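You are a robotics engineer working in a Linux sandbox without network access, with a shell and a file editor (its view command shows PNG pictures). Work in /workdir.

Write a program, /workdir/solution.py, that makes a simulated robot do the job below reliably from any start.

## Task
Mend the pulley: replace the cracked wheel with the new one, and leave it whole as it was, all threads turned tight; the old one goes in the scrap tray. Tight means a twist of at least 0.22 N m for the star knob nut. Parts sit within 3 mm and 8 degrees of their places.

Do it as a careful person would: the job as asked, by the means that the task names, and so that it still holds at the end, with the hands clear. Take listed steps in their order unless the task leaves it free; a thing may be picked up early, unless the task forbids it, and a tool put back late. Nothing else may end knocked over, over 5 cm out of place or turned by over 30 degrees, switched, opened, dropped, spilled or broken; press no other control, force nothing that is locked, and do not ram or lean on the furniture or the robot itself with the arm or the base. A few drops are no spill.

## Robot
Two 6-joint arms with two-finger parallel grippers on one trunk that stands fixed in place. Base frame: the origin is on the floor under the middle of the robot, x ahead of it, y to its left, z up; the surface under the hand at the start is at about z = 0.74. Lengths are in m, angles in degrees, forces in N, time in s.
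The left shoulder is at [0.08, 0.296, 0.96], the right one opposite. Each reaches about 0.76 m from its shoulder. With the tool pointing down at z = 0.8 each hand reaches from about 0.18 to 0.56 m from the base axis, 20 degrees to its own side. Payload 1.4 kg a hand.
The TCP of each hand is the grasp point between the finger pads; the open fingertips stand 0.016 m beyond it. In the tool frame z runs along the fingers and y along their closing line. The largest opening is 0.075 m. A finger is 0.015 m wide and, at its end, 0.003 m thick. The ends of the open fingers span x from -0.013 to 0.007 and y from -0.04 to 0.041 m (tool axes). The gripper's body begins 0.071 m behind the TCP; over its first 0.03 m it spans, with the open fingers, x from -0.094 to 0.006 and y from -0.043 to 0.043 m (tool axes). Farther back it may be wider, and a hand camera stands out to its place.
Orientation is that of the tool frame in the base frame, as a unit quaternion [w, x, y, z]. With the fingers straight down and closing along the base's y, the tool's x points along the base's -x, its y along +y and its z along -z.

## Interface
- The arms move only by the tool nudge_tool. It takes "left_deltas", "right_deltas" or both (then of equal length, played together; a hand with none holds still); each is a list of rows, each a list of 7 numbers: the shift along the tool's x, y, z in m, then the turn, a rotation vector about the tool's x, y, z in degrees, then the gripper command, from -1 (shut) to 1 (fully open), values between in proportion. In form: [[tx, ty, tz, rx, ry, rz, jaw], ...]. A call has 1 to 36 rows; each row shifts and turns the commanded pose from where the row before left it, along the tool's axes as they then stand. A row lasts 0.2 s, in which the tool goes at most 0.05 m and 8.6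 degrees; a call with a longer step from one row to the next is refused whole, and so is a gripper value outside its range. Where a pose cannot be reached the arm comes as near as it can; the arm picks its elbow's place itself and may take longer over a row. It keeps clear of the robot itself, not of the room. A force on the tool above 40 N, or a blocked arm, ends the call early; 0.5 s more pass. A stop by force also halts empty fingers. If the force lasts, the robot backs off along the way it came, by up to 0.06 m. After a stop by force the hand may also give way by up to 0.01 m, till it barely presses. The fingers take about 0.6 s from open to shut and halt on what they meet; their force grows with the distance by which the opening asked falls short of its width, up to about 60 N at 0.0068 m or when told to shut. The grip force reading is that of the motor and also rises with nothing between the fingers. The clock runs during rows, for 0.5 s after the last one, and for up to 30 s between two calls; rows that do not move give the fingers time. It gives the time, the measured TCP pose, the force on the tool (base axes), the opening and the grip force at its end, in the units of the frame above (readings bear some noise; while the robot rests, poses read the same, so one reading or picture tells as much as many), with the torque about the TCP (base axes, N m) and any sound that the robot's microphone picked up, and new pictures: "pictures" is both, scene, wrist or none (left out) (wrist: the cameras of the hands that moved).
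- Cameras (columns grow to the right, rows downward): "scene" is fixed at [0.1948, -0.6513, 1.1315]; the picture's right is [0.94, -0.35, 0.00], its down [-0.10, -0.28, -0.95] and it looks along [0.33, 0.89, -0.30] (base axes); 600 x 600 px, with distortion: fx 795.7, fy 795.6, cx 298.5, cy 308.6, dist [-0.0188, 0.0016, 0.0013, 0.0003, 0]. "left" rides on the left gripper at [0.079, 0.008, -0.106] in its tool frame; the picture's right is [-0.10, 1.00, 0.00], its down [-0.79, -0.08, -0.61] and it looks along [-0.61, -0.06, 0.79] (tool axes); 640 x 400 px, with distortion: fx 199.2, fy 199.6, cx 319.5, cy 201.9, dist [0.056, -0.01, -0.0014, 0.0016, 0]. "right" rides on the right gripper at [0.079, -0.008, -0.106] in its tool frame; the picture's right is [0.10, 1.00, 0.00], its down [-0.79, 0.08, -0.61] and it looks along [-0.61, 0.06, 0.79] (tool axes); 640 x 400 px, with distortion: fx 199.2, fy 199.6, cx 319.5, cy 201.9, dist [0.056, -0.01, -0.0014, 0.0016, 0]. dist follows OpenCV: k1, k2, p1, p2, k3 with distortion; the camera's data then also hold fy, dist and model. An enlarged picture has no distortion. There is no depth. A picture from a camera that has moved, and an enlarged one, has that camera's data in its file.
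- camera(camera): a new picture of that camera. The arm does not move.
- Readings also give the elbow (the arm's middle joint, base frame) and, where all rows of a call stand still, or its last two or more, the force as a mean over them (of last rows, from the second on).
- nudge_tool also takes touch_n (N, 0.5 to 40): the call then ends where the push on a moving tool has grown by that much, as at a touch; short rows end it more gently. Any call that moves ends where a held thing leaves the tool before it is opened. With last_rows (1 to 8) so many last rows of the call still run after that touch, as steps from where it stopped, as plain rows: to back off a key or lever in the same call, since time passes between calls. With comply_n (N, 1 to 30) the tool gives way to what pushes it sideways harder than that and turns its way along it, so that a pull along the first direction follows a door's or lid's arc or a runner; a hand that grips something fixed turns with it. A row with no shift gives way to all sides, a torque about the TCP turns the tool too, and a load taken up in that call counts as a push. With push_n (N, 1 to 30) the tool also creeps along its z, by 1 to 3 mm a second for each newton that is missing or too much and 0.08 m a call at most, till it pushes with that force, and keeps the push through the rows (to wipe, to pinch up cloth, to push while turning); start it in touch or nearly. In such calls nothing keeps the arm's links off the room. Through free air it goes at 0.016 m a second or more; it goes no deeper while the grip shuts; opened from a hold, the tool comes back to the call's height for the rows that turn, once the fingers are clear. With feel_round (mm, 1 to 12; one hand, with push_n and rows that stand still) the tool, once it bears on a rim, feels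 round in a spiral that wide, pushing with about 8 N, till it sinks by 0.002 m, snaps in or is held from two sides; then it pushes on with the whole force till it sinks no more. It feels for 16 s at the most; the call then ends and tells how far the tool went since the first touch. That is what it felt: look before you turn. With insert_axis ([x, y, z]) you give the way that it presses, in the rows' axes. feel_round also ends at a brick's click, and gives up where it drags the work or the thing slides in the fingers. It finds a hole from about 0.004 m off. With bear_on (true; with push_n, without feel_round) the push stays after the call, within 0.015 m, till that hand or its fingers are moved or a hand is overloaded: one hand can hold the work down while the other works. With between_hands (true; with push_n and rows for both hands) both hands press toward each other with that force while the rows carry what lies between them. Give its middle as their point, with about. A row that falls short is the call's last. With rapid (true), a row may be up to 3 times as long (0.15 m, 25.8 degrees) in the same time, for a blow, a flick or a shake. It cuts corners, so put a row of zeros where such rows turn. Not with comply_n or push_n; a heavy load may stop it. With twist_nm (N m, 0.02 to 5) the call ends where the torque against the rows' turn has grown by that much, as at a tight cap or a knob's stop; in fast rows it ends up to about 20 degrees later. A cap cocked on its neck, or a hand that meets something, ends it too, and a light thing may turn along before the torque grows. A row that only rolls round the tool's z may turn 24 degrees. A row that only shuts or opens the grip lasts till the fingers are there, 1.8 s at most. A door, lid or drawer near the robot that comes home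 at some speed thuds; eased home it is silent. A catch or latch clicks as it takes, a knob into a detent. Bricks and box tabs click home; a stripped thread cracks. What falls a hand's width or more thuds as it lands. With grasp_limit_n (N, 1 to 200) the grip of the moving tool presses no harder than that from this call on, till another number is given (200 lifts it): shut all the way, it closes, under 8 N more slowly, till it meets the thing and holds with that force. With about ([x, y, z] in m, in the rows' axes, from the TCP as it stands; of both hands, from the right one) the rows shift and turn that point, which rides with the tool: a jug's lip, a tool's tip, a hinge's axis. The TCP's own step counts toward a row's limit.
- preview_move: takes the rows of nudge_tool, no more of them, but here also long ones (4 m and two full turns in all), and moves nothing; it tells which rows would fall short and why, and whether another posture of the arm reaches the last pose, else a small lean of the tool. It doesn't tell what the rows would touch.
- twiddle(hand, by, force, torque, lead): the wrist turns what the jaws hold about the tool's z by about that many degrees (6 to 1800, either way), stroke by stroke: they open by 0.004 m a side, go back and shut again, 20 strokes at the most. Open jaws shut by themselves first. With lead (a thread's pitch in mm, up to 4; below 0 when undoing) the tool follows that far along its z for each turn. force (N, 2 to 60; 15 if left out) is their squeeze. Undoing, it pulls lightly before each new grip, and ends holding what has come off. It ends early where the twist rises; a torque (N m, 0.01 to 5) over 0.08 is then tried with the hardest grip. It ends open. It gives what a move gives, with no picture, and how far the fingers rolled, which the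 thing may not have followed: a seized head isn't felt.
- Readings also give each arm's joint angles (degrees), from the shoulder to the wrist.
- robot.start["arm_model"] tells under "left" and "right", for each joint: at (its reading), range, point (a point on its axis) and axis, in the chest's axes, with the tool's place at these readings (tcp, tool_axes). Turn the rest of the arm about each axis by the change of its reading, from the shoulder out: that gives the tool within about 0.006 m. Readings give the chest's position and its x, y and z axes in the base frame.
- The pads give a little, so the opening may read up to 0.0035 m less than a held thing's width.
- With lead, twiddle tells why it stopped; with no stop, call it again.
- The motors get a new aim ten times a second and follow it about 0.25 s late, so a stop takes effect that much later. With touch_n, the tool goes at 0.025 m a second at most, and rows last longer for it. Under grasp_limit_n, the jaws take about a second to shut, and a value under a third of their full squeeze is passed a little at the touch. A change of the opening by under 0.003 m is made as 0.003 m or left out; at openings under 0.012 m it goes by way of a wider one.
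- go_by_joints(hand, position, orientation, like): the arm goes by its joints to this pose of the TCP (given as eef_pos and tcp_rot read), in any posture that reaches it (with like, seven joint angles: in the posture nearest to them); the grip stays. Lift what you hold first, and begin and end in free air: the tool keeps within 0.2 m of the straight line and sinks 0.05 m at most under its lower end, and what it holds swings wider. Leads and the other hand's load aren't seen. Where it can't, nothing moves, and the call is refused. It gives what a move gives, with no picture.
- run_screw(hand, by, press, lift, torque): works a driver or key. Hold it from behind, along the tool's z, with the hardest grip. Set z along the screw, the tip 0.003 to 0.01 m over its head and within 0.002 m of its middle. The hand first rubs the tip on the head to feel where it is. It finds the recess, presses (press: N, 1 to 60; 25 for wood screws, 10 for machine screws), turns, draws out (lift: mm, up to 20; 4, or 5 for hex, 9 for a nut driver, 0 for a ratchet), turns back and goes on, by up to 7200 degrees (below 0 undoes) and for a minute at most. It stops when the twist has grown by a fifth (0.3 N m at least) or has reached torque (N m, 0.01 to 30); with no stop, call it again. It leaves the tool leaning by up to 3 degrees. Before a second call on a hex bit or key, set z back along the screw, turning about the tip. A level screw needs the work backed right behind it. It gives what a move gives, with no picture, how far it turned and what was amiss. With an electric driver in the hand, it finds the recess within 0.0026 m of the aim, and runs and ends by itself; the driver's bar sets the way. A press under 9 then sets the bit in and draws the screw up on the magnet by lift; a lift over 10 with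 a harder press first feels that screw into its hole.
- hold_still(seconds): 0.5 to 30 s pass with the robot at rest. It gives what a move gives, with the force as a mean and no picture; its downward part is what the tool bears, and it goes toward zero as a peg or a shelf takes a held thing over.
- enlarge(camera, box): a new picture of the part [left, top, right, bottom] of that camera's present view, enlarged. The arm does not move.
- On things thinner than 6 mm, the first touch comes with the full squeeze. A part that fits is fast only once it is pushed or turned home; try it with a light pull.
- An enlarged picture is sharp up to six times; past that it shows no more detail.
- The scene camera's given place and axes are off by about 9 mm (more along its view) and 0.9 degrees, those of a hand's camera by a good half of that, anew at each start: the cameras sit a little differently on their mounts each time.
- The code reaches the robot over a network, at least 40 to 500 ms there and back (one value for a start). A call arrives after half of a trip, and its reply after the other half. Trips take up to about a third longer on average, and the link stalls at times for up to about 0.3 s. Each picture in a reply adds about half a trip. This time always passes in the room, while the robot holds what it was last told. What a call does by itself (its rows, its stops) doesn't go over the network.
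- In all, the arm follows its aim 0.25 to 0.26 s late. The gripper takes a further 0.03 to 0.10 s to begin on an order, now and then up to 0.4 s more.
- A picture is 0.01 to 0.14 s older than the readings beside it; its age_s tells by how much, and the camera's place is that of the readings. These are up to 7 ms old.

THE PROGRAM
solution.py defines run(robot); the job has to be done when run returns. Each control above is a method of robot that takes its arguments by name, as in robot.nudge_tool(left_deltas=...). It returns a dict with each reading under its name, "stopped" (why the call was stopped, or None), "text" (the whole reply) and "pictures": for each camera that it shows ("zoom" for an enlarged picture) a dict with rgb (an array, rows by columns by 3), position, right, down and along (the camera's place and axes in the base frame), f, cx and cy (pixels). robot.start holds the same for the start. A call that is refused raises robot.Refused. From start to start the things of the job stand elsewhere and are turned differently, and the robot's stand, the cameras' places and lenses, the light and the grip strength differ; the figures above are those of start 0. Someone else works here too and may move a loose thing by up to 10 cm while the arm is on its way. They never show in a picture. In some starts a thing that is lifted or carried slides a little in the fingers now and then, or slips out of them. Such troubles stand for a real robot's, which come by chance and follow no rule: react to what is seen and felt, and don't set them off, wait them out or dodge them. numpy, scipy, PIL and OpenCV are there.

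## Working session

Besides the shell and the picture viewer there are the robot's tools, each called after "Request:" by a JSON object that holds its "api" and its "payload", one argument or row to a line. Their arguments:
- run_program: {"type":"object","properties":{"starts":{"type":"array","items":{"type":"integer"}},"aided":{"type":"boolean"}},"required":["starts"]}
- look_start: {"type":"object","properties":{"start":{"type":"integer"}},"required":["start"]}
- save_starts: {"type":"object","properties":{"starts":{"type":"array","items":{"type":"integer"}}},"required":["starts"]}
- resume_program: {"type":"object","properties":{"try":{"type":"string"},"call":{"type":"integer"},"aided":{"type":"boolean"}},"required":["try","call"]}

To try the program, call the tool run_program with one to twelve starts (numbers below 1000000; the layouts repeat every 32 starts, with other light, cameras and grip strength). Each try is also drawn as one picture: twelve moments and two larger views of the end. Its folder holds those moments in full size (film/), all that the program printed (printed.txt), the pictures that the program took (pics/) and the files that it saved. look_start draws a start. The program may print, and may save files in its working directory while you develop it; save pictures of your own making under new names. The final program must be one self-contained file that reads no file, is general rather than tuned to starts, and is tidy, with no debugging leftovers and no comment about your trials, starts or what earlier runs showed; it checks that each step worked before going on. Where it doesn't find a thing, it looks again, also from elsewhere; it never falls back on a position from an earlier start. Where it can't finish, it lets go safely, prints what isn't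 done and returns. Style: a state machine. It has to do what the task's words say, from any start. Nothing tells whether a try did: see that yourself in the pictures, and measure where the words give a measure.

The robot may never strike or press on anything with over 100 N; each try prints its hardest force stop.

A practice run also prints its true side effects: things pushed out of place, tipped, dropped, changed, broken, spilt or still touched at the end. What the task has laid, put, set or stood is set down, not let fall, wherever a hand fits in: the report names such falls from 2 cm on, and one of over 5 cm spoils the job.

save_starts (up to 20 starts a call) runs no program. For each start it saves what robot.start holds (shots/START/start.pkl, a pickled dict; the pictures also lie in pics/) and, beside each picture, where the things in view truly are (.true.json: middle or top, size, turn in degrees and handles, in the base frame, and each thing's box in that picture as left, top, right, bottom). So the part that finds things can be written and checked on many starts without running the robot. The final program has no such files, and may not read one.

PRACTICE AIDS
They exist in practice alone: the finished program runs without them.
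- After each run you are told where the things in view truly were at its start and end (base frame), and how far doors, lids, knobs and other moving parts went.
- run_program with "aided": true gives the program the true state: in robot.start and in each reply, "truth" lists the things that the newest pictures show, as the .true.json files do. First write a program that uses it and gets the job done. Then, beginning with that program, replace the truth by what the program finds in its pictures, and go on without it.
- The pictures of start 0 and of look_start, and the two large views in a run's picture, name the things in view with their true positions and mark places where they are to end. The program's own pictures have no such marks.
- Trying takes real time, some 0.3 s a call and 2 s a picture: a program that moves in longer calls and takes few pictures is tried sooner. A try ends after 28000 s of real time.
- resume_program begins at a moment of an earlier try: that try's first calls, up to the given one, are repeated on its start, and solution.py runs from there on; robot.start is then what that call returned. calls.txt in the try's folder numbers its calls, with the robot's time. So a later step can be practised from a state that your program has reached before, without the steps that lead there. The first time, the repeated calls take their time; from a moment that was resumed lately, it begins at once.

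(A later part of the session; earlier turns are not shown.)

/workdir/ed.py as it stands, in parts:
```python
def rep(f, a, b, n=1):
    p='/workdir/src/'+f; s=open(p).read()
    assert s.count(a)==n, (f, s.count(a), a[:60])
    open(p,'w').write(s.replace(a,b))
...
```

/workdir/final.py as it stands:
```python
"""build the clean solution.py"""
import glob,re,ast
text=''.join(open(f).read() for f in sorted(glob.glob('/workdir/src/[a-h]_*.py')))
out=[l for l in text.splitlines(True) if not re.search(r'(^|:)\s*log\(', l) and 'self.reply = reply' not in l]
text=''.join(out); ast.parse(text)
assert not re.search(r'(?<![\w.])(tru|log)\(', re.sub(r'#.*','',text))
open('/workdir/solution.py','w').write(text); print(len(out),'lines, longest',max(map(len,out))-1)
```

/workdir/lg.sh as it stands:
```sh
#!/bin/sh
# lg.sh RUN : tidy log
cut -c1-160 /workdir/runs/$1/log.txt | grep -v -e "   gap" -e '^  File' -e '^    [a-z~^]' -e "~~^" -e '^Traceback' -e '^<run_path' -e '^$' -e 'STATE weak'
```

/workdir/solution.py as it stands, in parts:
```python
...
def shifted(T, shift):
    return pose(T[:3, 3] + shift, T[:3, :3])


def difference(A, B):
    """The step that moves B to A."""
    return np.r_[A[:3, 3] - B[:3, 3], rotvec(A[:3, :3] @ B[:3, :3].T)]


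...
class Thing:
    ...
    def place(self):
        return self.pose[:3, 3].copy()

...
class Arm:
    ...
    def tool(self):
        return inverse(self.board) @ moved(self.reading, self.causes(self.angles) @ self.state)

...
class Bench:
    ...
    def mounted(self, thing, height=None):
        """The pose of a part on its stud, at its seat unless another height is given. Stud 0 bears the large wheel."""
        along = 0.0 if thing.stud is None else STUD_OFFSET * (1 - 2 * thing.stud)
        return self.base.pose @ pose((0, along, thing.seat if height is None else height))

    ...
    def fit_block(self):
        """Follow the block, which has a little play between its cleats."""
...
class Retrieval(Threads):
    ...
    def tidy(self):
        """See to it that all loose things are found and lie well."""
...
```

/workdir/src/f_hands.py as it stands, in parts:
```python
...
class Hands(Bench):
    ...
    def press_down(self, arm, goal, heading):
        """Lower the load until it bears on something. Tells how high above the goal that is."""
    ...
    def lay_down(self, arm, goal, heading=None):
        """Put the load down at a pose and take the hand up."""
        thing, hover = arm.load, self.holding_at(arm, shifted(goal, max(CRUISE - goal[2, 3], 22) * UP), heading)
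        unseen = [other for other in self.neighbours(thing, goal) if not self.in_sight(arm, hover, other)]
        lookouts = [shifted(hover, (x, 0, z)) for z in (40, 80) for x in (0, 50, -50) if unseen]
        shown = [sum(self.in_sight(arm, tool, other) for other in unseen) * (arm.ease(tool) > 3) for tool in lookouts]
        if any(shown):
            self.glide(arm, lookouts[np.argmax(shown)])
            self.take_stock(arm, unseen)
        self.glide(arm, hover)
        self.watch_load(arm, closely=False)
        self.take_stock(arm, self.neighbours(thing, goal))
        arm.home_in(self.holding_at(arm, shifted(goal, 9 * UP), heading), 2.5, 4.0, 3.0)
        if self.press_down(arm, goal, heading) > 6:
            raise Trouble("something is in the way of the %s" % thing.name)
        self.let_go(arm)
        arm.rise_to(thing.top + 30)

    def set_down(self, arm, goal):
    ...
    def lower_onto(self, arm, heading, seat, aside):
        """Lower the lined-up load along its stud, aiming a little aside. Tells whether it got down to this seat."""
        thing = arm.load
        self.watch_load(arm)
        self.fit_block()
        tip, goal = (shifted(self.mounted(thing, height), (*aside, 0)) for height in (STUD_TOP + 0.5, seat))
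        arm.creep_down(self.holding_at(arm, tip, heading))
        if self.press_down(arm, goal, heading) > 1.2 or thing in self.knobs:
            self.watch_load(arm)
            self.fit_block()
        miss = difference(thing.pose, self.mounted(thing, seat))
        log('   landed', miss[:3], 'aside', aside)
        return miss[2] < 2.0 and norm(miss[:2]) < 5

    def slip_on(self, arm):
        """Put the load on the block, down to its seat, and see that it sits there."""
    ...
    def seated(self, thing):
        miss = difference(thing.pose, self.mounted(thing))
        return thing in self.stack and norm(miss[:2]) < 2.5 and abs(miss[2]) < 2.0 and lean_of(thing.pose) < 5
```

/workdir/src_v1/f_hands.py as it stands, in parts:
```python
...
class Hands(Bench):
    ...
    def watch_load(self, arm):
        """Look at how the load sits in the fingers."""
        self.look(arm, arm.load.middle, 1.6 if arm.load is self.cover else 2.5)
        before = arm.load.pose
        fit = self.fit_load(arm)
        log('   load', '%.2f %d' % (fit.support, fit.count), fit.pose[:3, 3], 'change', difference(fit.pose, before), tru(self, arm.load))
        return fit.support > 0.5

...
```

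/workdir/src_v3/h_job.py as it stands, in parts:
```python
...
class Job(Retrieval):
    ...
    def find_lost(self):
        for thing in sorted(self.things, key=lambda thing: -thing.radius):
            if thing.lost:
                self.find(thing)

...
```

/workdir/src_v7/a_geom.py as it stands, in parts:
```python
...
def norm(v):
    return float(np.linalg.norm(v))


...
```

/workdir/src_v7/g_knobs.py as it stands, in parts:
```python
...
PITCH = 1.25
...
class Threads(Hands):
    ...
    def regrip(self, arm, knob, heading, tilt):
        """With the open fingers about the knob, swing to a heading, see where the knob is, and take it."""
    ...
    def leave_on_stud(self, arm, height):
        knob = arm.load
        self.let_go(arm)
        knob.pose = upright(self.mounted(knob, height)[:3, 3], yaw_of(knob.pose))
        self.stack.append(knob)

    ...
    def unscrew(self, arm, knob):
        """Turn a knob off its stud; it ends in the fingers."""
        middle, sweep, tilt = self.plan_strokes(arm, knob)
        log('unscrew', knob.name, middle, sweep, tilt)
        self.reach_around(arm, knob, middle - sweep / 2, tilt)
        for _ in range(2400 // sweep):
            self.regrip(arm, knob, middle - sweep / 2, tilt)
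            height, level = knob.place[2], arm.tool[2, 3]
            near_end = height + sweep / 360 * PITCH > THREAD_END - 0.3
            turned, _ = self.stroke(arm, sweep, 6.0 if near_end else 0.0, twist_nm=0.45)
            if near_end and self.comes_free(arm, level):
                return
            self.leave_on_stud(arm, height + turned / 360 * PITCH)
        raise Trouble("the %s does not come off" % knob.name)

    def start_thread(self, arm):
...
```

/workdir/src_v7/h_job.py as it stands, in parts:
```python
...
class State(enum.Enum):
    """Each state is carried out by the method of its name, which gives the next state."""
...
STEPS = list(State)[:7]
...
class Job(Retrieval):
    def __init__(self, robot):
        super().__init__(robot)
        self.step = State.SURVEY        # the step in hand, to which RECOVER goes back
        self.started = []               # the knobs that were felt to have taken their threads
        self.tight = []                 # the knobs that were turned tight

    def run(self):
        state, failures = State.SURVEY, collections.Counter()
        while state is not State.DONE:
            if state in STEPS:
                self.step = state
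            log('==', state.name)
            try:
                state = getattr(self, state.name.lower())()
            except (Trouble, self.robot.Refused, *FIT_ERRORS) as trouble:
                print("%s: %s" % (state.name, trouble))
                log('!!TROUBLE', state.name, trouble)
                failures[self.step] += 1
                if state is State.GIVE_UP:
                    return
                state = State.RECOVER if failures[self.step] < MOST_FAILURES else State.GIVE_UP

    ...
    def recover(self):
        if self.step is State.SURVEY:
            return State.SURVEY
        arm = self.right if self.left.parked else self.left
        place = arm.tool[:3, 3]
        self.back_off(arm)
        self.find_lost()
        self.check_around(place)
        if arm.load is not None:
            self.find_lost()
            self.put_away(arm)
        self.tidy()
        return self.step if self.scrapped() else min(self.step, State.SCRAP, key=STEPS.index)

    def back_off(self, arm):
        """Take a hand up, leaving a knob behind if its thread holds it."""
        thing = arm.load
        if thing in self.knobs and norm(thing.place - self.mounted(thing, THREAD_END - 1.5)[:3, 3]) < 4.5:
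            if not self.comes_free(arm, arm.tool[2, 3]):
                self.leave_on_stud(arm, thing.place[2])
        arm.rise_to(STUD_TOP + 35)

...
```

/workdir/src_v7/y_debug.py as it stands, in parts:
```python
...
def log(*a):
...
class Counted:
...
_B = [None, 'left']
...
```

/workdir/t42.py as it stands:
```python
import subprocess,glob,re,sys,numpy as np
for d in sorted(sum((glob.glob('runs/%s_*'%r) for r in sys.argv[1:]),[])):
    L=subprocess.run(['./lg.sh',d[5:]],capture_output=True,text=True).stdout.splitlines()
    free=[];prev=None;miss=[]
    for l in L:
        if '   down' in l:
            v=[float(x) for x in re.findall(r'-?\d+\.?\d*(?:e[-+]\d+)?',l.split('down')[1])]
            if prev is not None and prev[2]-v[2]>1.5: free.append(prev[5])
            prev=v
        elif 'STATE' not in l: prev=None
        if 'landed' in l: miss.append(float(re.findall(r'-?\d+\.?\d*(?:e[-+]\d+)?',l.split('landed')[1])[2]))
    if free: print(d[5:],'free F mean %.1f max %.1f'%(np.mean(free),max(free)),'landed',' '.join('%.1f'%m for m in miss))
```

```bash
cd /workdir && cat > e_v2.py <<'E'
from ed import rep
rep('g_knobs.py','''        """Turn a knob off its stud; it ends in the fingers."""
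''','''        """Turn a knob off its stud; it ends in the fingers.

        Its height is both seen and reckoned from the turns made, so that one poor view cannot hide the thread's end.
        """
''')
rep('g_knobs.py','''        for _ in range(2400 // sweep):
            self.regrip(arm, knob, middle - sweep / 2, tilt)
            height, level = knob.place[2], arm.tool[2, 3]
''','''        origins, risen = [], 0.0
        for _ in range(2400 // sweep):
            self.regrip(arm, knob, middle - sweep / 2, tilt)
            origins.append(knob.place[2] - risen)
            height, level = max(knob.place[2], np.median(origins) + risen), arm.tool[2, 3]
            log('   height seen %.1f reckoned %.1f' % (knob.place[2], np.median(origins) + risen))
''')
rep('g_knobs.py','''                return
            self.leave_on_stud(arm, height + turned / 360 * PITCH)
''','''                return
            risen += turned / 360 * PITCH
            self.leave_on_stud(arm, height + turned / 360 * PITCH)
''')
rep('f_hands.py','''        if self.press_down(arm, goal, heading) > 1.2 or thing in self.knobs:
            self.watch_load(arm)
            self.fit_block()
''','''        self.press_down(arm, goal, heading)
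        log('   felt', difference(thing.pose, self.mounted(thing, seat))[:3], arm.force)
        self.watch_load(arm)
        self.fit_block()
''')
rep('h_job.py','''        self.started = [] ''','''        self.failed = None              # the state in which the last trouble arose
        self.started = [] ''')
rep('h_job.py','''                failures[self.step] += 1
''','''                self.failed = state
                failures[self.step] += 1
''')
rep('h_job.py','''        self.back_off(arm)
        self.find_lost()
''','''        self.back_off(arm)
        if self.failed is State.STRIP and arm.load is self.cover and any(thing.lost for thing in self.things):
            self.slip_on(arm)           # in the hand, the cover would block the camera during the search
        self.find_lost()
''')
rep('h_job.py','''        self.tidy()
        return self.step if''','''        self.tidy()
        if self.cover in self.stack and not (self.seated(self.new_wheel) and self.seated(self.spacers[0])):
            return min(self.step, State.STRIP, key=STEPS.index)
        return self.step if''')
E
PYTHONPATH=. python3 e_v2.py && diff -r src_v7 src | grep -c '^[<>]'
cat > exp_v2.py <<'E'
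class Misled(Job):
    """Practice only: the program's own note of where washer 1 lies is made wrong once while it carries the cover."""
    misled=False
    def lay_down(self,arm,goal,heading=None):
        if arm.load is self.cover and not self.misled and self.inject:
            self.misled=True; w=self.washers[1]; w.pose=shifted(w.pose,(0,32,0)); log('INJECT washer belief')
        return super().lay_down(arm,goal,heading)
@guarded
def run(robot):
    b=Misled(Counted(robot)); _B[0]=b
    b.inject=int(robot.start["pictures"]["left"]["rgb"].sum())%3==0
    log('inject',b.inject)
    b.run(); log('END',b.robot.n,'calls cpu',time.process_time())
E
grep -n "def seated" -A4 src/f_hands.py; grep -n "self.new_wheel *=" src/*.py; grep -n "def known" -A3 src/*.py; ./build.sh exp_v2.py && echo built
```

```text
24
350:    def seated(self, thing):
351-        miss = difference(thing.pose, self.mounted(thing))
352-        return thing in self.stack and norm(miss[:2]) < 2.5 and abs(miss[2]) < 2.0 and lean_of(thing.pose) < 5
src/e_bench.py:20:        self.new_wheel = Thing("new wheel", wheel_slabs(29, "white"), 0, WHEEL_SEAT, 58, 10, 9)
src/b_model.py:96:    def known(self):
src/b_model.py-97-        return self.pose is not None and not self.lost
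src/b_model.py-98-
src/b_model.py-99-    @property
built
```

Request:
{"api": "run_program", "payload": {
  "starts": [123,124,125,134,135,34,132,43],
  "aided": true
}}

```text
start 123: the program ran to its end; ended at 1707 s after 854 calls; force stops 0; side effects: none; picture: runs/038_start123/film.png
truly, at the start (base frame, m): small black wheel middle [0.505, 0.084, 0.768], turned -90.0 degrees; new wheel middle [0.485, -0.045, 0.759], turned -90.0 degrees; pulley block cover middle [0.505, 0.12, 0.793], turned -90.0 degrees; thick washer middle [0.505, 0.156, 0.798], turned -90.0 degrees; thick washer middle [0.505, 0.084, 0.798], turned -90.0 degrees; star knob nut middle [0.505, 0.156, 0.81], turned -90.0 degrees; star knob nut middle [0.505, 0.084, 0.81], turned -90.0 degrees; cracked wheel middle [0.505, 0.156, 0.768], turned -90.0 degrees; scrap top [0.515, -0.17, 0.753], turned -90.0 degrees; pulley block base middle [0.505, 0.12, 0.778], turned -90.0 degrees; pulley project board middle [0.55, 0.12, 0.749], turned -90.0 degrees; scrap tray middle [0.515, -0.17, 0.761], turned -90.0 degrees
truly, at the end (base frame, m): small black wheel middle [0.504, 0.083, 0.768], turned -91.0 degrees; new wheel middle [0.505, 0.155, 0.768], turned -84.0 degrees; pulley block cover middle [0.504, 0.119, 0.793], turned -91.0 degrees; thick washer middle [0.505, 0.155, 0.798], turned -90.0 degrees; thick washer middle [0.504, 0.083, 0.798], turned -100.0 degrees; star knob nut middle [0.506, 0.155, 0.81], turned 5.0 degrees; star knob nut middle [0.505, 0.083, 0.81], turned -4.0 degrees; cracked wheel middle [0.515, -0.17, 0.763], turned -127.0 degrees; scrap top [0.515, -0.17, 0.753], turned -90.0 degrees; pulley block base middle [0.505, 0.119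, 0.778], turned -91.0 degrees; pulley project board middle [0.55, 0.12, 0.749], turned -90.0 degrees; scrap tray middle [0.515, -0.17, 0.761], turned -90.0 degrees
The pulley is mended, its knobs are tight and the cracked wheel lies in the scrap tray.

start 124: the program ran to its end; ended at 1807 s after 835 calls; force stops 0; side effects: none; picture: runs/038_start124/film.png
truly, at the start (base frame, m): small black wheel middle [0.505, 0.134, 0.768], turned -90.0 degrees; new wheel middle [0.478, 0.049, 0.759], turned -173.0 degrees; pulley block cover middle [0.505, 0.17, 0.793], turned -90.0 degrees; thick washer middle [0.505, 0.206, 0.798], turned -90.0 degrees; thick washer middle [0.505, 0.134, 0.798], turned -90.0 degrees; star knob nut middle [0.505, 0.206, 0.81], turned -90.0 degrees; star knob nut middle [0.505, 0.134, 0.81], turned -90.0 degrees; cracked wheel middle [0.505, 0.206, 0.768], turned -90.0 degrees; scrap top [0.515, -0.12, 0.753], turned -90.0 degrees; scrap tray middle [0.515, -0.12, 0.761], turned -90.0 degrees; pulley block base middle [0.505, 0.17, 0.778], turned -90.0 degrees; pulley project board middle [0.55, 0.17, 0.749], turned -90.0 degrees
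truly, at the end (base frame, m): small black wheel middle [0.505, 0.134, 0.768], turned -90.0 degrees; new wheel middle [0.506, 0.206, 0.768], turned -139.0 degrees; pulley block cover middle [0.505, 0.169, 0.793], turned -90.0 degrees; thick washer middle [0.506, 0.206, 0.798], turned -86.0 degrees; thick washer middle [0.505, 0.134, 0.798], turned -96.0 degrees; star knob nut middle [0.506, 0.206, 0.81], turned -109.0 degrees; star knob nut middle [0.505, 0.134, 0.81], turned -10.0 degrees; cracked wheel middle [0.518, -0.122, 0.763], turned -105.0 degrees; scrap top [0.515, -0.12, 0.753], turned -90.0 degrees; scrap tray middle [0.515, -0.12, 0.761], turned -90.0 degrees; pulley block base middle [0.505, 0.17, 0.778], turned -91.0 degrees; pulley project board middle [0.55, 0.17, 0.749], turned -90.0 degrees
STRIP: the washer 2 is not where it should be
The pulley is mended, its knobs are tight and the cracked wheel lies in the scrap tray.

start 125: the program ran to its end; ended at 1668 s after 833 calls; force stops 0; side effects: none; picture: runs/038_start125/film.png
truly, at the start (base frame, m): small black wheel middle [0.505, 0.134, 0.768], turned -90.0 degrees; new wheel middle [0.485, 0.051, 0.759], turned 111.0 degrees; pulley block cover middle [0.505, 0.17, 0.793], turned -90.0 degrees; thick washer middle [0.505, 0.206, 0.798], turned -90.0 degrees; thick washer middle [0.505, 0.134, 0.798], turned -90.0 degrees; star knob nut middle [0.505, 0.206, 0.81], turned -90.0 degrees; star knob nut middle [0.505, 0.134, 0.81], turned -90.0 degrees; cracked wheel middle [0.505, 0.206, 0.768], turned -90.0 degrees; scrap top [0.515, -0.12, 0.753], turned -90.0 degrees; pulley block base middle [0.505, 0.17, 0.778], turned -90.0 degrees; pulley project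 board middle [0.55, 0.17, 0.749], turned -90.0 degrees; scrap tray middle [0.515, -0.12, 0.761], turned -90.0 degrees
truly, at the end (base frame, m): small black wheel middle [0.504, 0.134, 0.768], turned -92.0 degrees; new wheel middle [0.505, 0.206, 0.768], turned 144.0 degrees; pulley block cover middle [0.504, 0.171, 0.793], turned -91.0 degrees; thick washer middle [0.504, 0.206, 0.798], turned -72.0 degrees; thick washer middle [0.504, 0.134, 0.798], turned -98.0 degrees; star knob nut middle [0.505, 0.206, 0.81], turned 13.0 degrees; star knob nut middle [0.505, 0.134, 0.81], turned 4.0 degrees; cracked wheel middle [0.515, -0.122, 0.763], turned -105.0 degrees; scrap top [0.515, -0.12, 0.753], turned -90.0 degrees; pulley block base middle [0.505, 0.17, 0.778], turned -91.0 degrees; pulley project board middle [0.55, 0.17, 0.749], turned -90.0 degrees; scrap tray middle [0.515, -0.12, 0.761], turned -90.0 degrees
STRIP: the washer 2 is not where it should be
The pulley is mended, its knobs are tight and the cracked wheel lies in the scrap tray.

start 134: the program ran to its end; ended at 1625 s after 809 calls; force stops 0; side effects: none; picture: runs/038_start134/film.png
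truly, at the start (base frame, m): small black wheel middle [0.505, 0.084, 0.768], turned -90.0 degrees; new wheel middle [0.491, -0.016, 0.759], turned 55.0 degrees; pulley block cover middle [0.505, 0.12, 0.793], turned -90.0 degrees; thick washer middle [0.505, 0.156, 0.798], turned -90.0 degrees; thick washer middle [0.505, 0.084, 0.798], turned -90.0 degrees; star knob nut middle [0.505, 0.156, 0.81], turned -90.0 degrees; star knob nut middle [0.505, 0.084, 0.81], turned -90.0 degrees; cracked wheel middle [0.505, 0.156, 0.768], turned -90.0 degrees; scrap top [0.515, -0.17, 0.753], turned -90.0 degrees; scrap tray middle [0.515, -0.17, 0.761], turned -90.0 degrees; pulley block base middle [0.505, 0.12, 0.778], turned -90.0 degrees; pulley project board middle [0.55, 0.12, 0.749], turned -90.0 degrees
truly, at the end (base frame, m): small black wheel middle [0.505, 0.084, 0.768], turned -90.0 degrees; new wheel middle [0.505, 0.156, 0.768], turned 60.0 degrees; pulley block cover middle [0.506, 0.12, 0.793], turned -91.0 degrees; thick washer middle [0.506, 0.156, 0.798], turned -86.0 degrees; thick washer middle [0.504, 0.084, 0.798], turned -102.0 degrees; star knob nut middle [0.506, 0.156, 0.81], turned 4.0 degrees; star knob nut middle [0.505, 0.084, 0.81], turned -4.0 degrees; cracked wheel middle [0.515, -0.17, 0.763], turned -127.0 degrees; scrap top [0.515, -0.17, 0.753], turned -90.0 degrees; pulley block base middle [0.505, 0.12, 0.778], turned -91.0 degrees; scrap tray middle [0.515, -0.17, 0.761], turned -90.0 degrees; pulley project board middle [0.55, 0.12, 0.749], turned -90.0 degrees
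The pulley is mended, its knobs are tight and the cracked wheel lies in the scrap tray.

start 135: the program ran to its end; ended at 1599 s after 759 calls; force stops 0; side effects: none; picture: runs/038_start135/film.png
truly, at the start (base frame, m): small black wheel middle [0.505, 0.084, 0.768], turned -90.0 degrees; new wheel middle [0.485, -0.045, 0.759], turned -90.0 degrees; pulley block cover middle [0.505, 0.12, 0.793], turned -90.0 degrees; thick washer middle [0.505, 0.156, 0.798], turned -90.0 degrees; thick washer middle [0.505, 0.084, 0.798], turned -90.0 degrees; star knob nut middle [0.505, 0.156, 0.81], turned -90.0 degrees; star knob nut middle [0.505, 0.084, 0.81], turned -90.0 degrees; cracked wheel middle [0.505, 0.156, 0.768], turned -90.0 degrees; scrap top [0.515, -0.17, 0.753], turned -90.0 degrees; pulley block base middle [0.505, 0.12, 0.778], turned -90.0 degrees; pulley project board middle [0.55, 0.12, 0.749], turned -90.0 degrees; scrap tray middle [0.515, -0.17, 0.761], turned -90.0 degrees
truly, at the end (base frame, m): small black wheel middle [0.505, 0.083, 0.768], turned -91.0 degrees; new wheel middle [0.506, 0.155, 0.768], turned -85.0 degrees; pulley block cover middle [0.506, 0.119, 0.793], turned -91.0 degrees; thick washer middle [0.506, 0.155, 0.798], turned -90.0 degrees; thick washer middle [0.505, 0.083, 0.798], turned -99.0 degrees; star knob nut middle [0.506, 0.155, 0.81], turned -10.0 degrees; star knob nut middle [0.505, 0.083, 0.81], turned -8.0 degrees; cracked wheel middle [0.516, -0.17, 0.763], turned -127.0 degrees; scrap top [0.515, -0.17, 0.753], turned -90.0 degrees; pulley block base middle [0.505, 0.119, 0.778], turned -91.0 degrees; pulley project board middle [0.55, 0.12, 0.749], turned -90.0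 degrees; scrap tray middle [0.515, -0.17, 0.761], turned -90.0 degrees
The pulley is mended, its knobs are tight and the cracked wheel lies in the scrap tray.

start 34: the program ran to its end; ended at 1561 s after 804 calls; force stops 0; side effects: none; picture: runs/038_start34/film.png
truly, at the start (base frame, m): small black wheel middle [0.505, 0.084, 0.768], turned -90.0 degrees; new wheel middle [0.48, -0.062, 0.759], turned 132.0 degrees; pulley block cover middle [0.505, 0.12, 0.793], turned -90.0 degrees; thick washer middle [0.505, 0.156, 0.798], turned -90.0 degrees; thick washer middle [0.505, 0.084, 0.798], turned -90.0 degrees; star knob nut middle [0.505, 0.156, 0.81], turned -90.0 degrees; star knob nut middle [0.505, 0.084, 0.81], turned -90.0 degrees; cracked wheel middle [0.505, 0.156, 0.768], turned -90.0 degrees; scrap top [0.515, -0.17, 0.753], turned -90.0 degrees; pulley block base middle [0.505, 0.12, 0.778], turned -90.0 degrees; scrap tray middle [0.515, -0.17, 0.761], turned -90.0 degrees; pulley project board middle [0.55, 0.12, 0.749], turned -90.0 degrees
truly, at the end (base frame, m): small black wheel middle [0.504, 0.084, 0.768], turned -91.0 degrees; new wheel middle [0.505, 0.156, 0.768], turned 141.0 degrees; pulley block cover middle [0.504, 0.12, 0.793], turned -91.0 degrees; thick washer middle [0.505, 0.155, 0.798], turned -93.0 degrees; thick washer middle [0.504, 0.084, 0.798], turned -98.0 degrees; star knob nut middle [0.505, 0.155, 0.81], turned 4.0 degrees; star knob nut middle [0.505, 0.083, 0.81], turned -21.0 degrees; cracked wheel middle [0.516, -0.17, 0.763], turned -117.0 degrees; scrap top [0.515, -0.17, 0.753], turned -90.0 degrees; pulley block base middle [0.505, 0.119, 0.778], turned -91.0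 degrees; pulley project board middle [0.55, 0.12, 0.749], turned -90.0 degrees; scrap tray middle [0.515, -0.17, 0.761], turned -90.0 degrees
The pulley is mended, its knobs are tight and the cracked wheel lies in the scrap tray.

start 132: the program ran to its end; ended at 1799 s after 846 calls; force stops 0; side effects: none; picture: runs/038_start132/film.png
truly, at the start (base frame, m): small black wheel middle [0.505, 0.084, 0.768], turned -90.0 degrees; new wheel middle [0.485, -0.045, 0.759], turned -90.0 degrees; pulley block cover middle [0.505, 0.12, 0.793], turned -90.0 degrees; thick washer middle [0.505, 0.156, 0.798], turned -90.0 degrees; brass spacer middle [0.505, 0.084, 0.784], turned -90.0 degrees; thick washer middle [0.505, 0.084, 0.798], turned -90.0 degrees; star knob nut middle [0.505, 0.156, 0.81], turned -90.0 degrees; star knob nut middle [0.505, 0.084, 0.81], turned -90.0 degrees; cracked wheel middle [0.505, 0.156, 0.768], turned -90.0 degrees; scrap top [0.515, -0.17, 0.753], turned -90.0 degrees; pulley block base middle [0.505, 0.12, 0.778], turned -90.0 degrees; pulley project board middle [0.55, 0.12, 0.749], turned -90.0 degrees; scrap tray middle [0.515, -0.17, 0.761], turned -90.0 degrees
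truly, at the end (base frame, m): small black wheel middle [0.504, 0.084, 0.768], turned -91.0 degrees; new wheel middle [0.505, 0.156, 0.768], turned -84.0 degrees; pulley block cover middle [0.504, 0.12, 0.793], turned -91.0 degrees; thick washer middle [0.505, 0.156, 0.798], turned -90.0 degrees; brass spacer middle [0.504, 0.084, 0.784], turned -92.0 degrees; thick washer middle [0.504, 0.083, 0.798], turned -102.0 degrees; star knob nut middle [0.505, 0.156, 0.81], turned 4.0 degrees; star knob nut middle [0.505, 0.084, 0.81], turned -18.0 degrees; cracked wheel middle [0.515, -0.171, 0.763], turned -128.0 degrees; scrap top [0.515, -0.17, 0.753], turned -90.0 degrees; pulley block base middle [0.505, 0.12, 0.778], turned -91.0 degrees; pulley project board middle [0.55, 0.12, 0.749], turned -90.0 degrees; scrap tray middle [0.515, -0.17, 0.761], turned -90.0 degrees
STRIP: the washer 2 is not where it should be
The pulley is mended, its knobs are tight and the cracked wheel lies in the scrap tray.

start 43: the program ran to its end; ended at 2515 s after 1083 calls; force stops 0; side effects: none; picture: runs/038_start43/film.png
truly, at the start (base frame, m): small black wheel middle [0.555, 0.184, 0.768], turned -90.0 degrees; new wheel middle [0.535, 0.055, 0.759], turned -90.0 degrees; pulley block cover middle [0.555, 0.22, 0.793], turned -90.0 degrees; thick washer middle [0.555, 0.256, 0.798], turned -90.0 degrees; thick washer middle [0.555, 0.184, 0.798], turned -90.0 degrees; star knob nut middle [0.555, 0.256, 0.81], turned -90.0 degrees; star knob nut middle [0.555, 0.184, 0.81], turned -90.0 degrees; cracked wheel middle [0.555, 0.256, 0.768], turned -90.0 degrees; scrap top [0.565, -0.07, 0.753], turned -90.0 degrees; pulley block base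 middle [0.555, 0.22, 0.778], turned -90.0 degrees; scrap tray middle [0.565, -0.07, 0.761], turned -90.0 degrees; pulley project board middle [0.6, 0.22, 0.749], turned -90.0 degrees
truly, at the end (base frame, m): small black wheel middle [0.554, 0.183, 0.768], turned -91.0 degrees; new wheel middle [0.556, 0.255, 0.768], turned -99.0 degrees; pulley block cover middle [0.555, 0.219, 0.793], turned -91.0 degrees; thick washer middle [0.555, 0.256, 0.798], turned -91.0 degrees; thick washer middle [0.554, 0.183, 0.798], turned -85.0 degrees; star knob nut middle [0.556, 0.255, 0.81], turned 42.0 degrees; star knob nut middle [0.555, 0.183, 0.81], turned 5.0 degrees; cracked wheel middle [0.564, -0.071, 0.763], turned -103.0 degrees; scrap top [0.565, -0.07, 0.753], turned -90.0 degrees; scrap tray middle [0.565, -0.07, 0.761], turned -90.0 degrees; pulley block base middle [0.555, 0.219, 0.778], turned -91.0 degrees; pulley project board middle [0.6, 0.22, 0.749], turned -90.0 degrees
STRIP: the cover slipped out of the fingers
REBUILD: the spacer 1 does not go on
The pulley is mended, its knobs are tight and the cracked wheel lies in the scrap tray.
```

```bash
cd /workdir; python3 t42.py 038; for r in runs/038_*; do r=${r#runs/}; echo -n "$r inj=$(grep -c INJECT runs/$r/log.txt) "; grep 'height seen' runs/$r/log.txt | awk '{d=$(NF-2)-$NF; if(d<lo)lo=d; if(d>hi)hi=d} END{printf "seen-reckoned %.1f..%.1f; last twists:", lo, hi}'; grep -e 'twist ' -e '==' -e pick runs/$r/log.txt | awk '/twist/{t=$(NF-2);on=1;next} on{printf " %s",t; on=0} END{print ""}'; done; ./lg.sh 038_start43 | grep -v STATE | sed 's/  */ /g; s/\[ /[/g' | awk '/== REBUILD/{r=1} r&&/pick spacer/{on=1} on' | grep -v -e '^ look' -e '^ hand' | head -42 | cut -c1-140
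```

```text
038_start123 free F mean 0.0 max 1.8 landed -0.6 12.8 -0.2 -0.2 0.5 -0.0 1.9 0.9 0.6
038_start124 free F mean -0.2 max 1.2 landed -0.0 -0.2 -0.4 -0.0 0.5 0.5 0.5 0.7
038_start125 free F mean -0.5 max 0.3 landed -0.1 -0.2 -0.6 -0.1 0.8 0.4 0.5 0.7
038_start132 free F mean -0.3 max 2.0 landed -0.0 -0.5 -0.1 -0.0 0.4 0.3 0.7 0.9
038_start134 free F mean -0.0 max 1.6 landed -0.4 -0.2 0.0 0.1 0.6 0.8 0.6
038_start135 free F mean -0.1 max 1.2 landed -0.5 12.9 -0.2 0.0 0.6 0.4 0.6 0.4
038_start34 free F mean -0.2 max 2.4 landed 32.4 -0.6 -0.2 -0.2 -1.7 0.0 0.7 1.1
038_start43 free F mean 0.1 max 1.4 landed -0.5 10.3 10.2 10.2 10.3 2.4 15.2 15.1 -0.4 -0.5 0.9 0.2 1.8 1.0 1.2
038_start123 inj=0 seen-reckoned -0.3..0.3; last twists: 0.50 0.55
038_start124 inj=1 seen-reckoned -0.1..1.0; last twists: 0.47 0.47
038_start125 inj=1 seen-reckoned -0.1..0.1; last twists: 0.48 0.45
038_start132 inj=1 seen-reckoned -0.1..0.8; last twists: 0.51 0.46
038_start134 inj=0 seen-reckoned -0.7..0.1; last twists: 0.48 0.53
038_start135 inj=0 seen-reckoned -0.9..0.3; last twists: 0.43 0.56
038_start34 inj=0 seen-reckoned -0.4..0.1; last twists: 0.50 0.49
038_start43 inj=0 seen-reckoned -1.1..0.3; last twists: 0.52 0.47
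pick spacer 1 left merit 10.0 heading 3 tilt 14
 sight spacer 1 0.72 78 [-79.23 101.05 -0.01] lean 0.0 TRUE [-78. 101. 0.] t0
 sight cover 0.83 253 [-16.13 210.51 9.33] lean 0.1 TRUE [-17. 210. 9.6] t0
 sight washer 1 0.73 97 [-85.65 150.34 -0. ] lean 0.0 TRUE [-85. 151. 0.] t0
 sight washer 2 0.83 98 [-83.03 209.39 0. ] lean 0.0 TRUE [-83. 210. 0.] t0
 sight knob 1 0.94 81 [-159.1 99.16 -9.01] lean 0.0 TRUE [-159. 99. -9.5] t0
 sight knob 2 0.73 168 [-82.23 -29.85 -0.02] lean 0.1 TRUE [-82. -30. -0.5] t0
 sight spacer 1 0.85 156 [-77.69 101.02 -0.02] lean 0.1 TRUE [-78. 101. 0.] t0
 at [-1.05 0.48 -1.45 -0. -0.04 -0. ] F [1.5 0.3 0.1]
 gripped 0.77 [0.21 0.47 -0.01 -0.89 -0.77 0. ]
 load 0.85 48 [0.96 40.11 76.72] change [0.11 -0.39 0.19 -0.35 -2.53 0.01] TRUE [1. 40. 76.] t1
 slid? 0.74 against 0.74 [0.28 -0.12 -0.53 1.15 5.45 0.01]
 slid? 0.82 against 0.74 [2.93 -0.54 -2.72 0.97 0.07 0.01]
 load 0.82 96 [2.08 33.03 59.89] change [2.93 -0.54 -2.72 0.97 0.07 0.01] TRUE [0. 33. 62.] t3
 down [-0.12 35.3 52.31] F [0. -0.5 -0.2] strain [-0.28 -0.21 -3.26]
 down [-0.25 35.67 45.77] F [-0.3 -0.2 0.3] strain [-0.39 -0.54 -4.66]
 down [-0.15 35.68 40.05] F [0.8 0.1 2. ] strain [-0.72 -0.77 -6.96]
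 down [-0.07 35.83 39.59] F [0.8 0.9 4.7] strain [-1.04 -0.77 -14.56]
 felt [0.56 0.35 10.1 ] [0.8 0.9 4.7]
 load 0.80 86 [-0.28 35.19 39.76] change [-0.04 0.12 -0.06 -0.31 0.3 -0. ] TRUE [-3. 36. 42.] t3
 landed [0.33 -0.27 10.27] aside (0, 0)
 load 0.83 96 [-1.43 35.25 64.77] change [0.04 -0.1 0.06 0.39 -0.54 0. ] TRUE [-4. 36. 67.] t3
 down [-0.69 35.43 51.14] F [0.6 0.2 0.7] strain [-0.55 0.06 -4.41]
 down [-0.38 35.54 44.48] F [0.2 0.2 -0.3] strain [-0.67 -0.33 -5.61]
 down [-0.44 35.43 39.87] F [-1.3 0.2 2.2] strain [-0.68 0. -9.01]
 down [-0.43 35.82 39.37] F [1.4 -0.3 6.3] strain [-0.67 -0.28 -16.51]
 felt [0.17 0.35 9.87] [1.4 -0.3 6.3]
 load 0.79 84 [-0.41 35.45 39.7 ] change [-0.06 0.11 -0.08 0.11 0.6 0. ] TRUE [-3. 36. 42.] t3
 landed [0.15 -0.06 10.23] aside (0, 0)
 load 0.83 94 [-3.12 35.69 62.74] change [0.06 -0.08 0.08 -0.15 -0.53 0. ] TRUE [-5. 36. 65.] t3
 down [-0.22 35.95 47.16] F [-0.9 0. -0.1] strain [-0.45 -1.31 -3.81]
 down [-0.84 36.07 40.29] F [-1.5 -0.4 0.6] strain [0.01 -1.7 -4.91]
 down [-0.12 35.95 39.58] F [0.8 -0.4 4.6] strain [-0.39 -1.88 -12.21]
 felt [0.42 0.43 10.08] [0.8 -0.4 4.6]
 load 0.81 84 [-0.01 35.71 39.74] change [-0.04 0.04 -0.04 -1.01 0.32 -0.01] TRUE [-2. 36. 42.] t3
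 landed [0.59 0.24 10.25] aside (0, 0)
 load 0.78 96 [-1.93 35.82 59.53] change [0.04 -0.09 0.06 -0.35 -0.03 0.01] TRUE [-4. 36. 62.] t4
 down [-0.54 34.67 48.1 ] F [-2.2 0.3 -0.6] strain [-2.18 0.04 -3.41]
 down [-0.86 34.77 39.8 ] F [1.7 -0.1 -0.2] strain [-2.52 0.53 -3.01]
 down [-0.9 34.86 39.48] F [2.2 -0.3 4. ] strain [-2.88 0.95 -10.61]
 down [-0.89 35.1 39.16] F [-1. -0.4 5. ] strain [-3.51 1.19 -18.41]
 felt [-0.34 -0.41 9.65] [-1. -0.4 5. ]
```

```bash
cd /workdir && cat > t43.py <<'E'
import glob,re,sys,numpy as np
num=lambda s:[float(x) for x in re.findall(r'-?\d+\.?\d*(?:e[-+]\d+)?',s)]
n=0;trig=0
for d in sorted(sum((glob.glob('runs/%s_*'%r) for r in sys.argv[1:]),[])):
    try: L=[l for l in open(d+'/log.txt') if 'slid?' in l or '   load' in l or ' pick ' in ' '+l]
    except FileNotFoundError: continue
    name='?'
    for i,l in enumerate(L):
        if 'pick ' in l: name=l.split('pick ')[1].split(' left')[0].split(' right')[0]
        if '   load' in l:
            n+=1
            if 'slid?' in L[i-1]:
                trig+=1
                v=num(l.split('load')[1]); a=num(L[i-2].split('slid?')[1])
                if v[0]>a[1]+0.02:
                    p=np.array(v[2:5]);c=np.array(v[5:11])
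                    if len(v)>=14:
                        t=np.array(v[11:14]); e='err new %.1f old %.1f'%(np.linalg.norm(p-t),np.linalg.norm(p-c[:3]-t))
                    else: e=''
                    print(d[5:],name,'%.2f->%.2f'%(a[1],v[0]),np.round(c[:5],1).tolist(),e)
print(n,trig)
E
python3 t43.py 029 031 032 033 038
```

```text
029_start10 ? 0.74->0.84 [0.7, -0.5, -3.8, -0.8, -0.8] err new 0.3 old 4.3
029_start11 knob 2 0.82->0.88 [0.2, 0.4, -2.6, -0.7, 0.9] err new 1.3 old 1.6
031_start14 new wheel 0.51->0.76 [0.3, 0.0, -6.5, 0.3, -0.4] err new 0.7 old 7.1
031_start21 cover 0.71->0.92 [-0.0, 0.1, -6.0, -0.7, 0.4] err new 0.6 old 6.3
031_start4 washer 1 0.38->0.56 [0.9, 2.0, -2.2, 15.4, 4.0] err new 1.4 old 3.3
031_start7 knob 1 0.81->0.94 [2.0, -0.3, -4.8, 0.0, -3.1] err new 2.7 old 3.4
032_start1 knob 2 0.63->0.76 [5.7, -1.4, -1.3, 0.3, -0.2] err new 0.8 old 5.3
032_start26 knob 1 0.76->0.85 [0.3, 0.3, -3.7, -0.5, 0.7] err new 0.9 old 2.8
032_start27 cover 0.72->0.89 [0.0, 0.0, -4.7, -0.3, -0.0] err new 0.3 old 4.9
033_start2 cover 0.65->0.97 [-0.0, 0.1, -5.9, 0.2, -0.3] err new 0.7 old 5.3
033_start3 washer 2 0.55->0.97 [0.8, -0.4, -1.0, 6.5, 9.2] err new 3.2 old 1.9
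033_start34 washer 2 0.51->0.85 [2.4, -1.2, -1.2, 6.4, 7.9] err new 3.5 old 2.5
033_start5 spacer 1 0.82->0.87 [1.6, 2.2, -1.3, -0.3, 2.6] err new 2.1 old 4.3
033_start5 spacer 1 0.81->0.95 [2.3, -1.1, -3.9, -1.7, -2.5] err new 2.6 old 2.2
038_start124 ? 0.73->0.88 [1.8, -0.6, -4.2, -0.3, 0.5] err new 0.4 old 4.5
038_start124 cover 0.74->0.96 [-0.0, -0.1, -4.2, -0.6, -0.2] err new 0.6 old 4.4
038_start34 washer 1 0.28->0.62 [7.7, -1.5, 2.8, -2.6, -7.3] err new 3.9 old 11.2
038_start34 washer 1 0.51->0.67 [4.5, -1.6, -4.4, 0.8, 3.4] err new 2.3 old 4.3
038_start43 spacer 1 0.74->0.82 [2.9, -0.5, -2.7, 1.0, 0.1] err new 3.0 old 1.2
038_start43 spacer 1 0.57->0.82 [-6.2, 1.0, 4.9, -1.1, 4.4] err new 3.9 old 4.1
1334 28
```

```bash
cd /workdir && PYTHONPATH=. python3 -c "
from ed import rep
rep('e_bench.py','norm(change[3:5]) > 5:','norm(change[3:5]) > 10:')" && python3 final.py && cp solution.py final_v2.py && rm -rf src_v8 && cp -r src src_v8 && diff final_v1.py solution.py; python3 -m py_compile solution.py; awk 'length>120' solution.py | wc -l; grep -n -i -e 'log(' -e truth -e 'open(' -e pickle -e 'tru(' solution.py
```

```text
2247 lines, longest 120
1074c1074
<         if fit.support < 0.6 or norm(change[:3]) > 1.5 or norm(change[3:5]) > 5:
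---
>         if fit.support < 0.6 or norm(change[:3]) > 1.5 or norm(change[3:5]) > 10:
1479,1481c1479,1481
<         if self.press_down(arm, goal, heading) > 1.2 or thing in self.knobs:
<             self.watch_load(arm)
<             self.fit_block()
---
>         self.press_down(arm, goal, heading)
>         self.watch_load(arm)
>         self.fit_block()
1592c1592,1595
<         """Turn a knob off its stud; it ends in the fingers."""
---
>         """Turn a knob off its stud; it ends in the fingers.
> 
>         Its height is both seen and reckoned from the turns made, so that one poor view cannot hide the thread's end.
>         """
1594a1598
>         origins, risen = [], 0.0
1597c1601,1602
<             height, level = knob.place[2], arm.tool[2, 3]
---
>             origins.append(knob.place[2] - risen)
>             height, level = max(knob.place[2], np.median(origins) + risen), arm.tool[2, 3]
1601a1607
>             risen += turned / 360 * PITCH
2050a2057
>         self.failed = None              # the state in which the last trouble arose
2062a2070
>                 self.failed = state
2195a2204,2205
>         if self.failed is State.STRIP and arm.load is self.cover and any(thing.lost for thing in self.things):
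>             self.slip_on(arm)           # in the hand, the cover would block the camera during the search
2201a2212,2213
>         if self.cover in self.stack and not (self.seated(self.new_wheel) and self.seated(self.spacers[0])):
>             return min(self.step, State.STRIP, key=STEPS.index)
0
370:# How log(red, green, blue) differs between the inside of an edge and its outside.
374:# The least and the most of log(green), log(red / green) and log(blue / green) that a colour shows.
483:    logs = np.log(profile + 10)
526:            merit = np.log(odds.sum(1) + 0.15).sum() / 6 - 0.5 * (step - pulled) @ weight @ (step - pulled)
574:    red, green, blue = np.moveaxis(np.log(colours + 8), -1, 0)
612:    logs = np.log(view.image + 20)
```

Request:
{"api": "run_program", "payload": {
  "starts": [137]
}}

```text
start 137: the program ran to its end; ended at 1667 s after 822 calls; force stops 0; side effects: none; picture: runs/039_start137/film.png
truly, at the start (base frame, m): small black wheel middle [0.505, 0.034, 0.768], turned -90.0 degrees; new wheel middle [0.485, -0.095, 0.759], turned -90.0 degrees; pulley block cover middle [0.505, 0.07, 0.793], turned -90.0 degrees; thick washer middle [0.505, 0.106, 0.798], turned -90.0 degrees; thick washer middle [0.505, 0.034, 0.798], turned -90.0 degrees; star knob nut middle [0.505, 0.106, 0.81], turned -90.0 degrees; star knob nut middle [0.505, 0.034, 0.81], turned -90.0 degrees; cracked wheel middle [0.505, 0.106, 0.768], turned -90.0 degrees; scrap top [0.515, -0.22, 0.753], turned -90.0 degrees; pulley block base middle [0.505, 0.07, 0.778], turned -90.0 degrees; scrap tray middle [0.515, -0.22, 0.761], turned -90.0 degrees; pulley project board middle [0.55, 0.07, 0.749], turned -90.0 degrees
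truly, at the end (base frame, m): small black wheel middle [0.504, 0.034, 0.768], turned -92.0 degrees; new wheel middle [0.505, 0.107, 0.768], turned -74.0 degrees; pulley block cover middle [0.505, 0.071, 0.793], turned -90.0 degrees; thick washer middle [0.505, 0.106, 0.798], turned -98.0 degrees; thick washer middle [0.504, 0.035, 0.798], turned -89.0 degrees; star knob nut middle [0.505, 0.106, 0.81], turned 0.0 degrees; star knob nut middle [0.505, 0.034, 0.81], turned -18.0 degrees; cracked wheel middle [0.515, -0.221, 0.763], turned -133.0 degrees; scrap top [0.515, -0.22, 0.753], turned -90.0 degrees; pulley block base middle [0.505, 0.07, 0.778], turned -91.0 degrees; scrap tray middle [0.515, -0.22, 0.761], turned -90.0 degrees; pulley project board middle [0.55, 0.07, 0.749], turned -90.0 degrees
The pulley is mended, its knobs are tight and the cracked wheel lies in the scrap tray.
```

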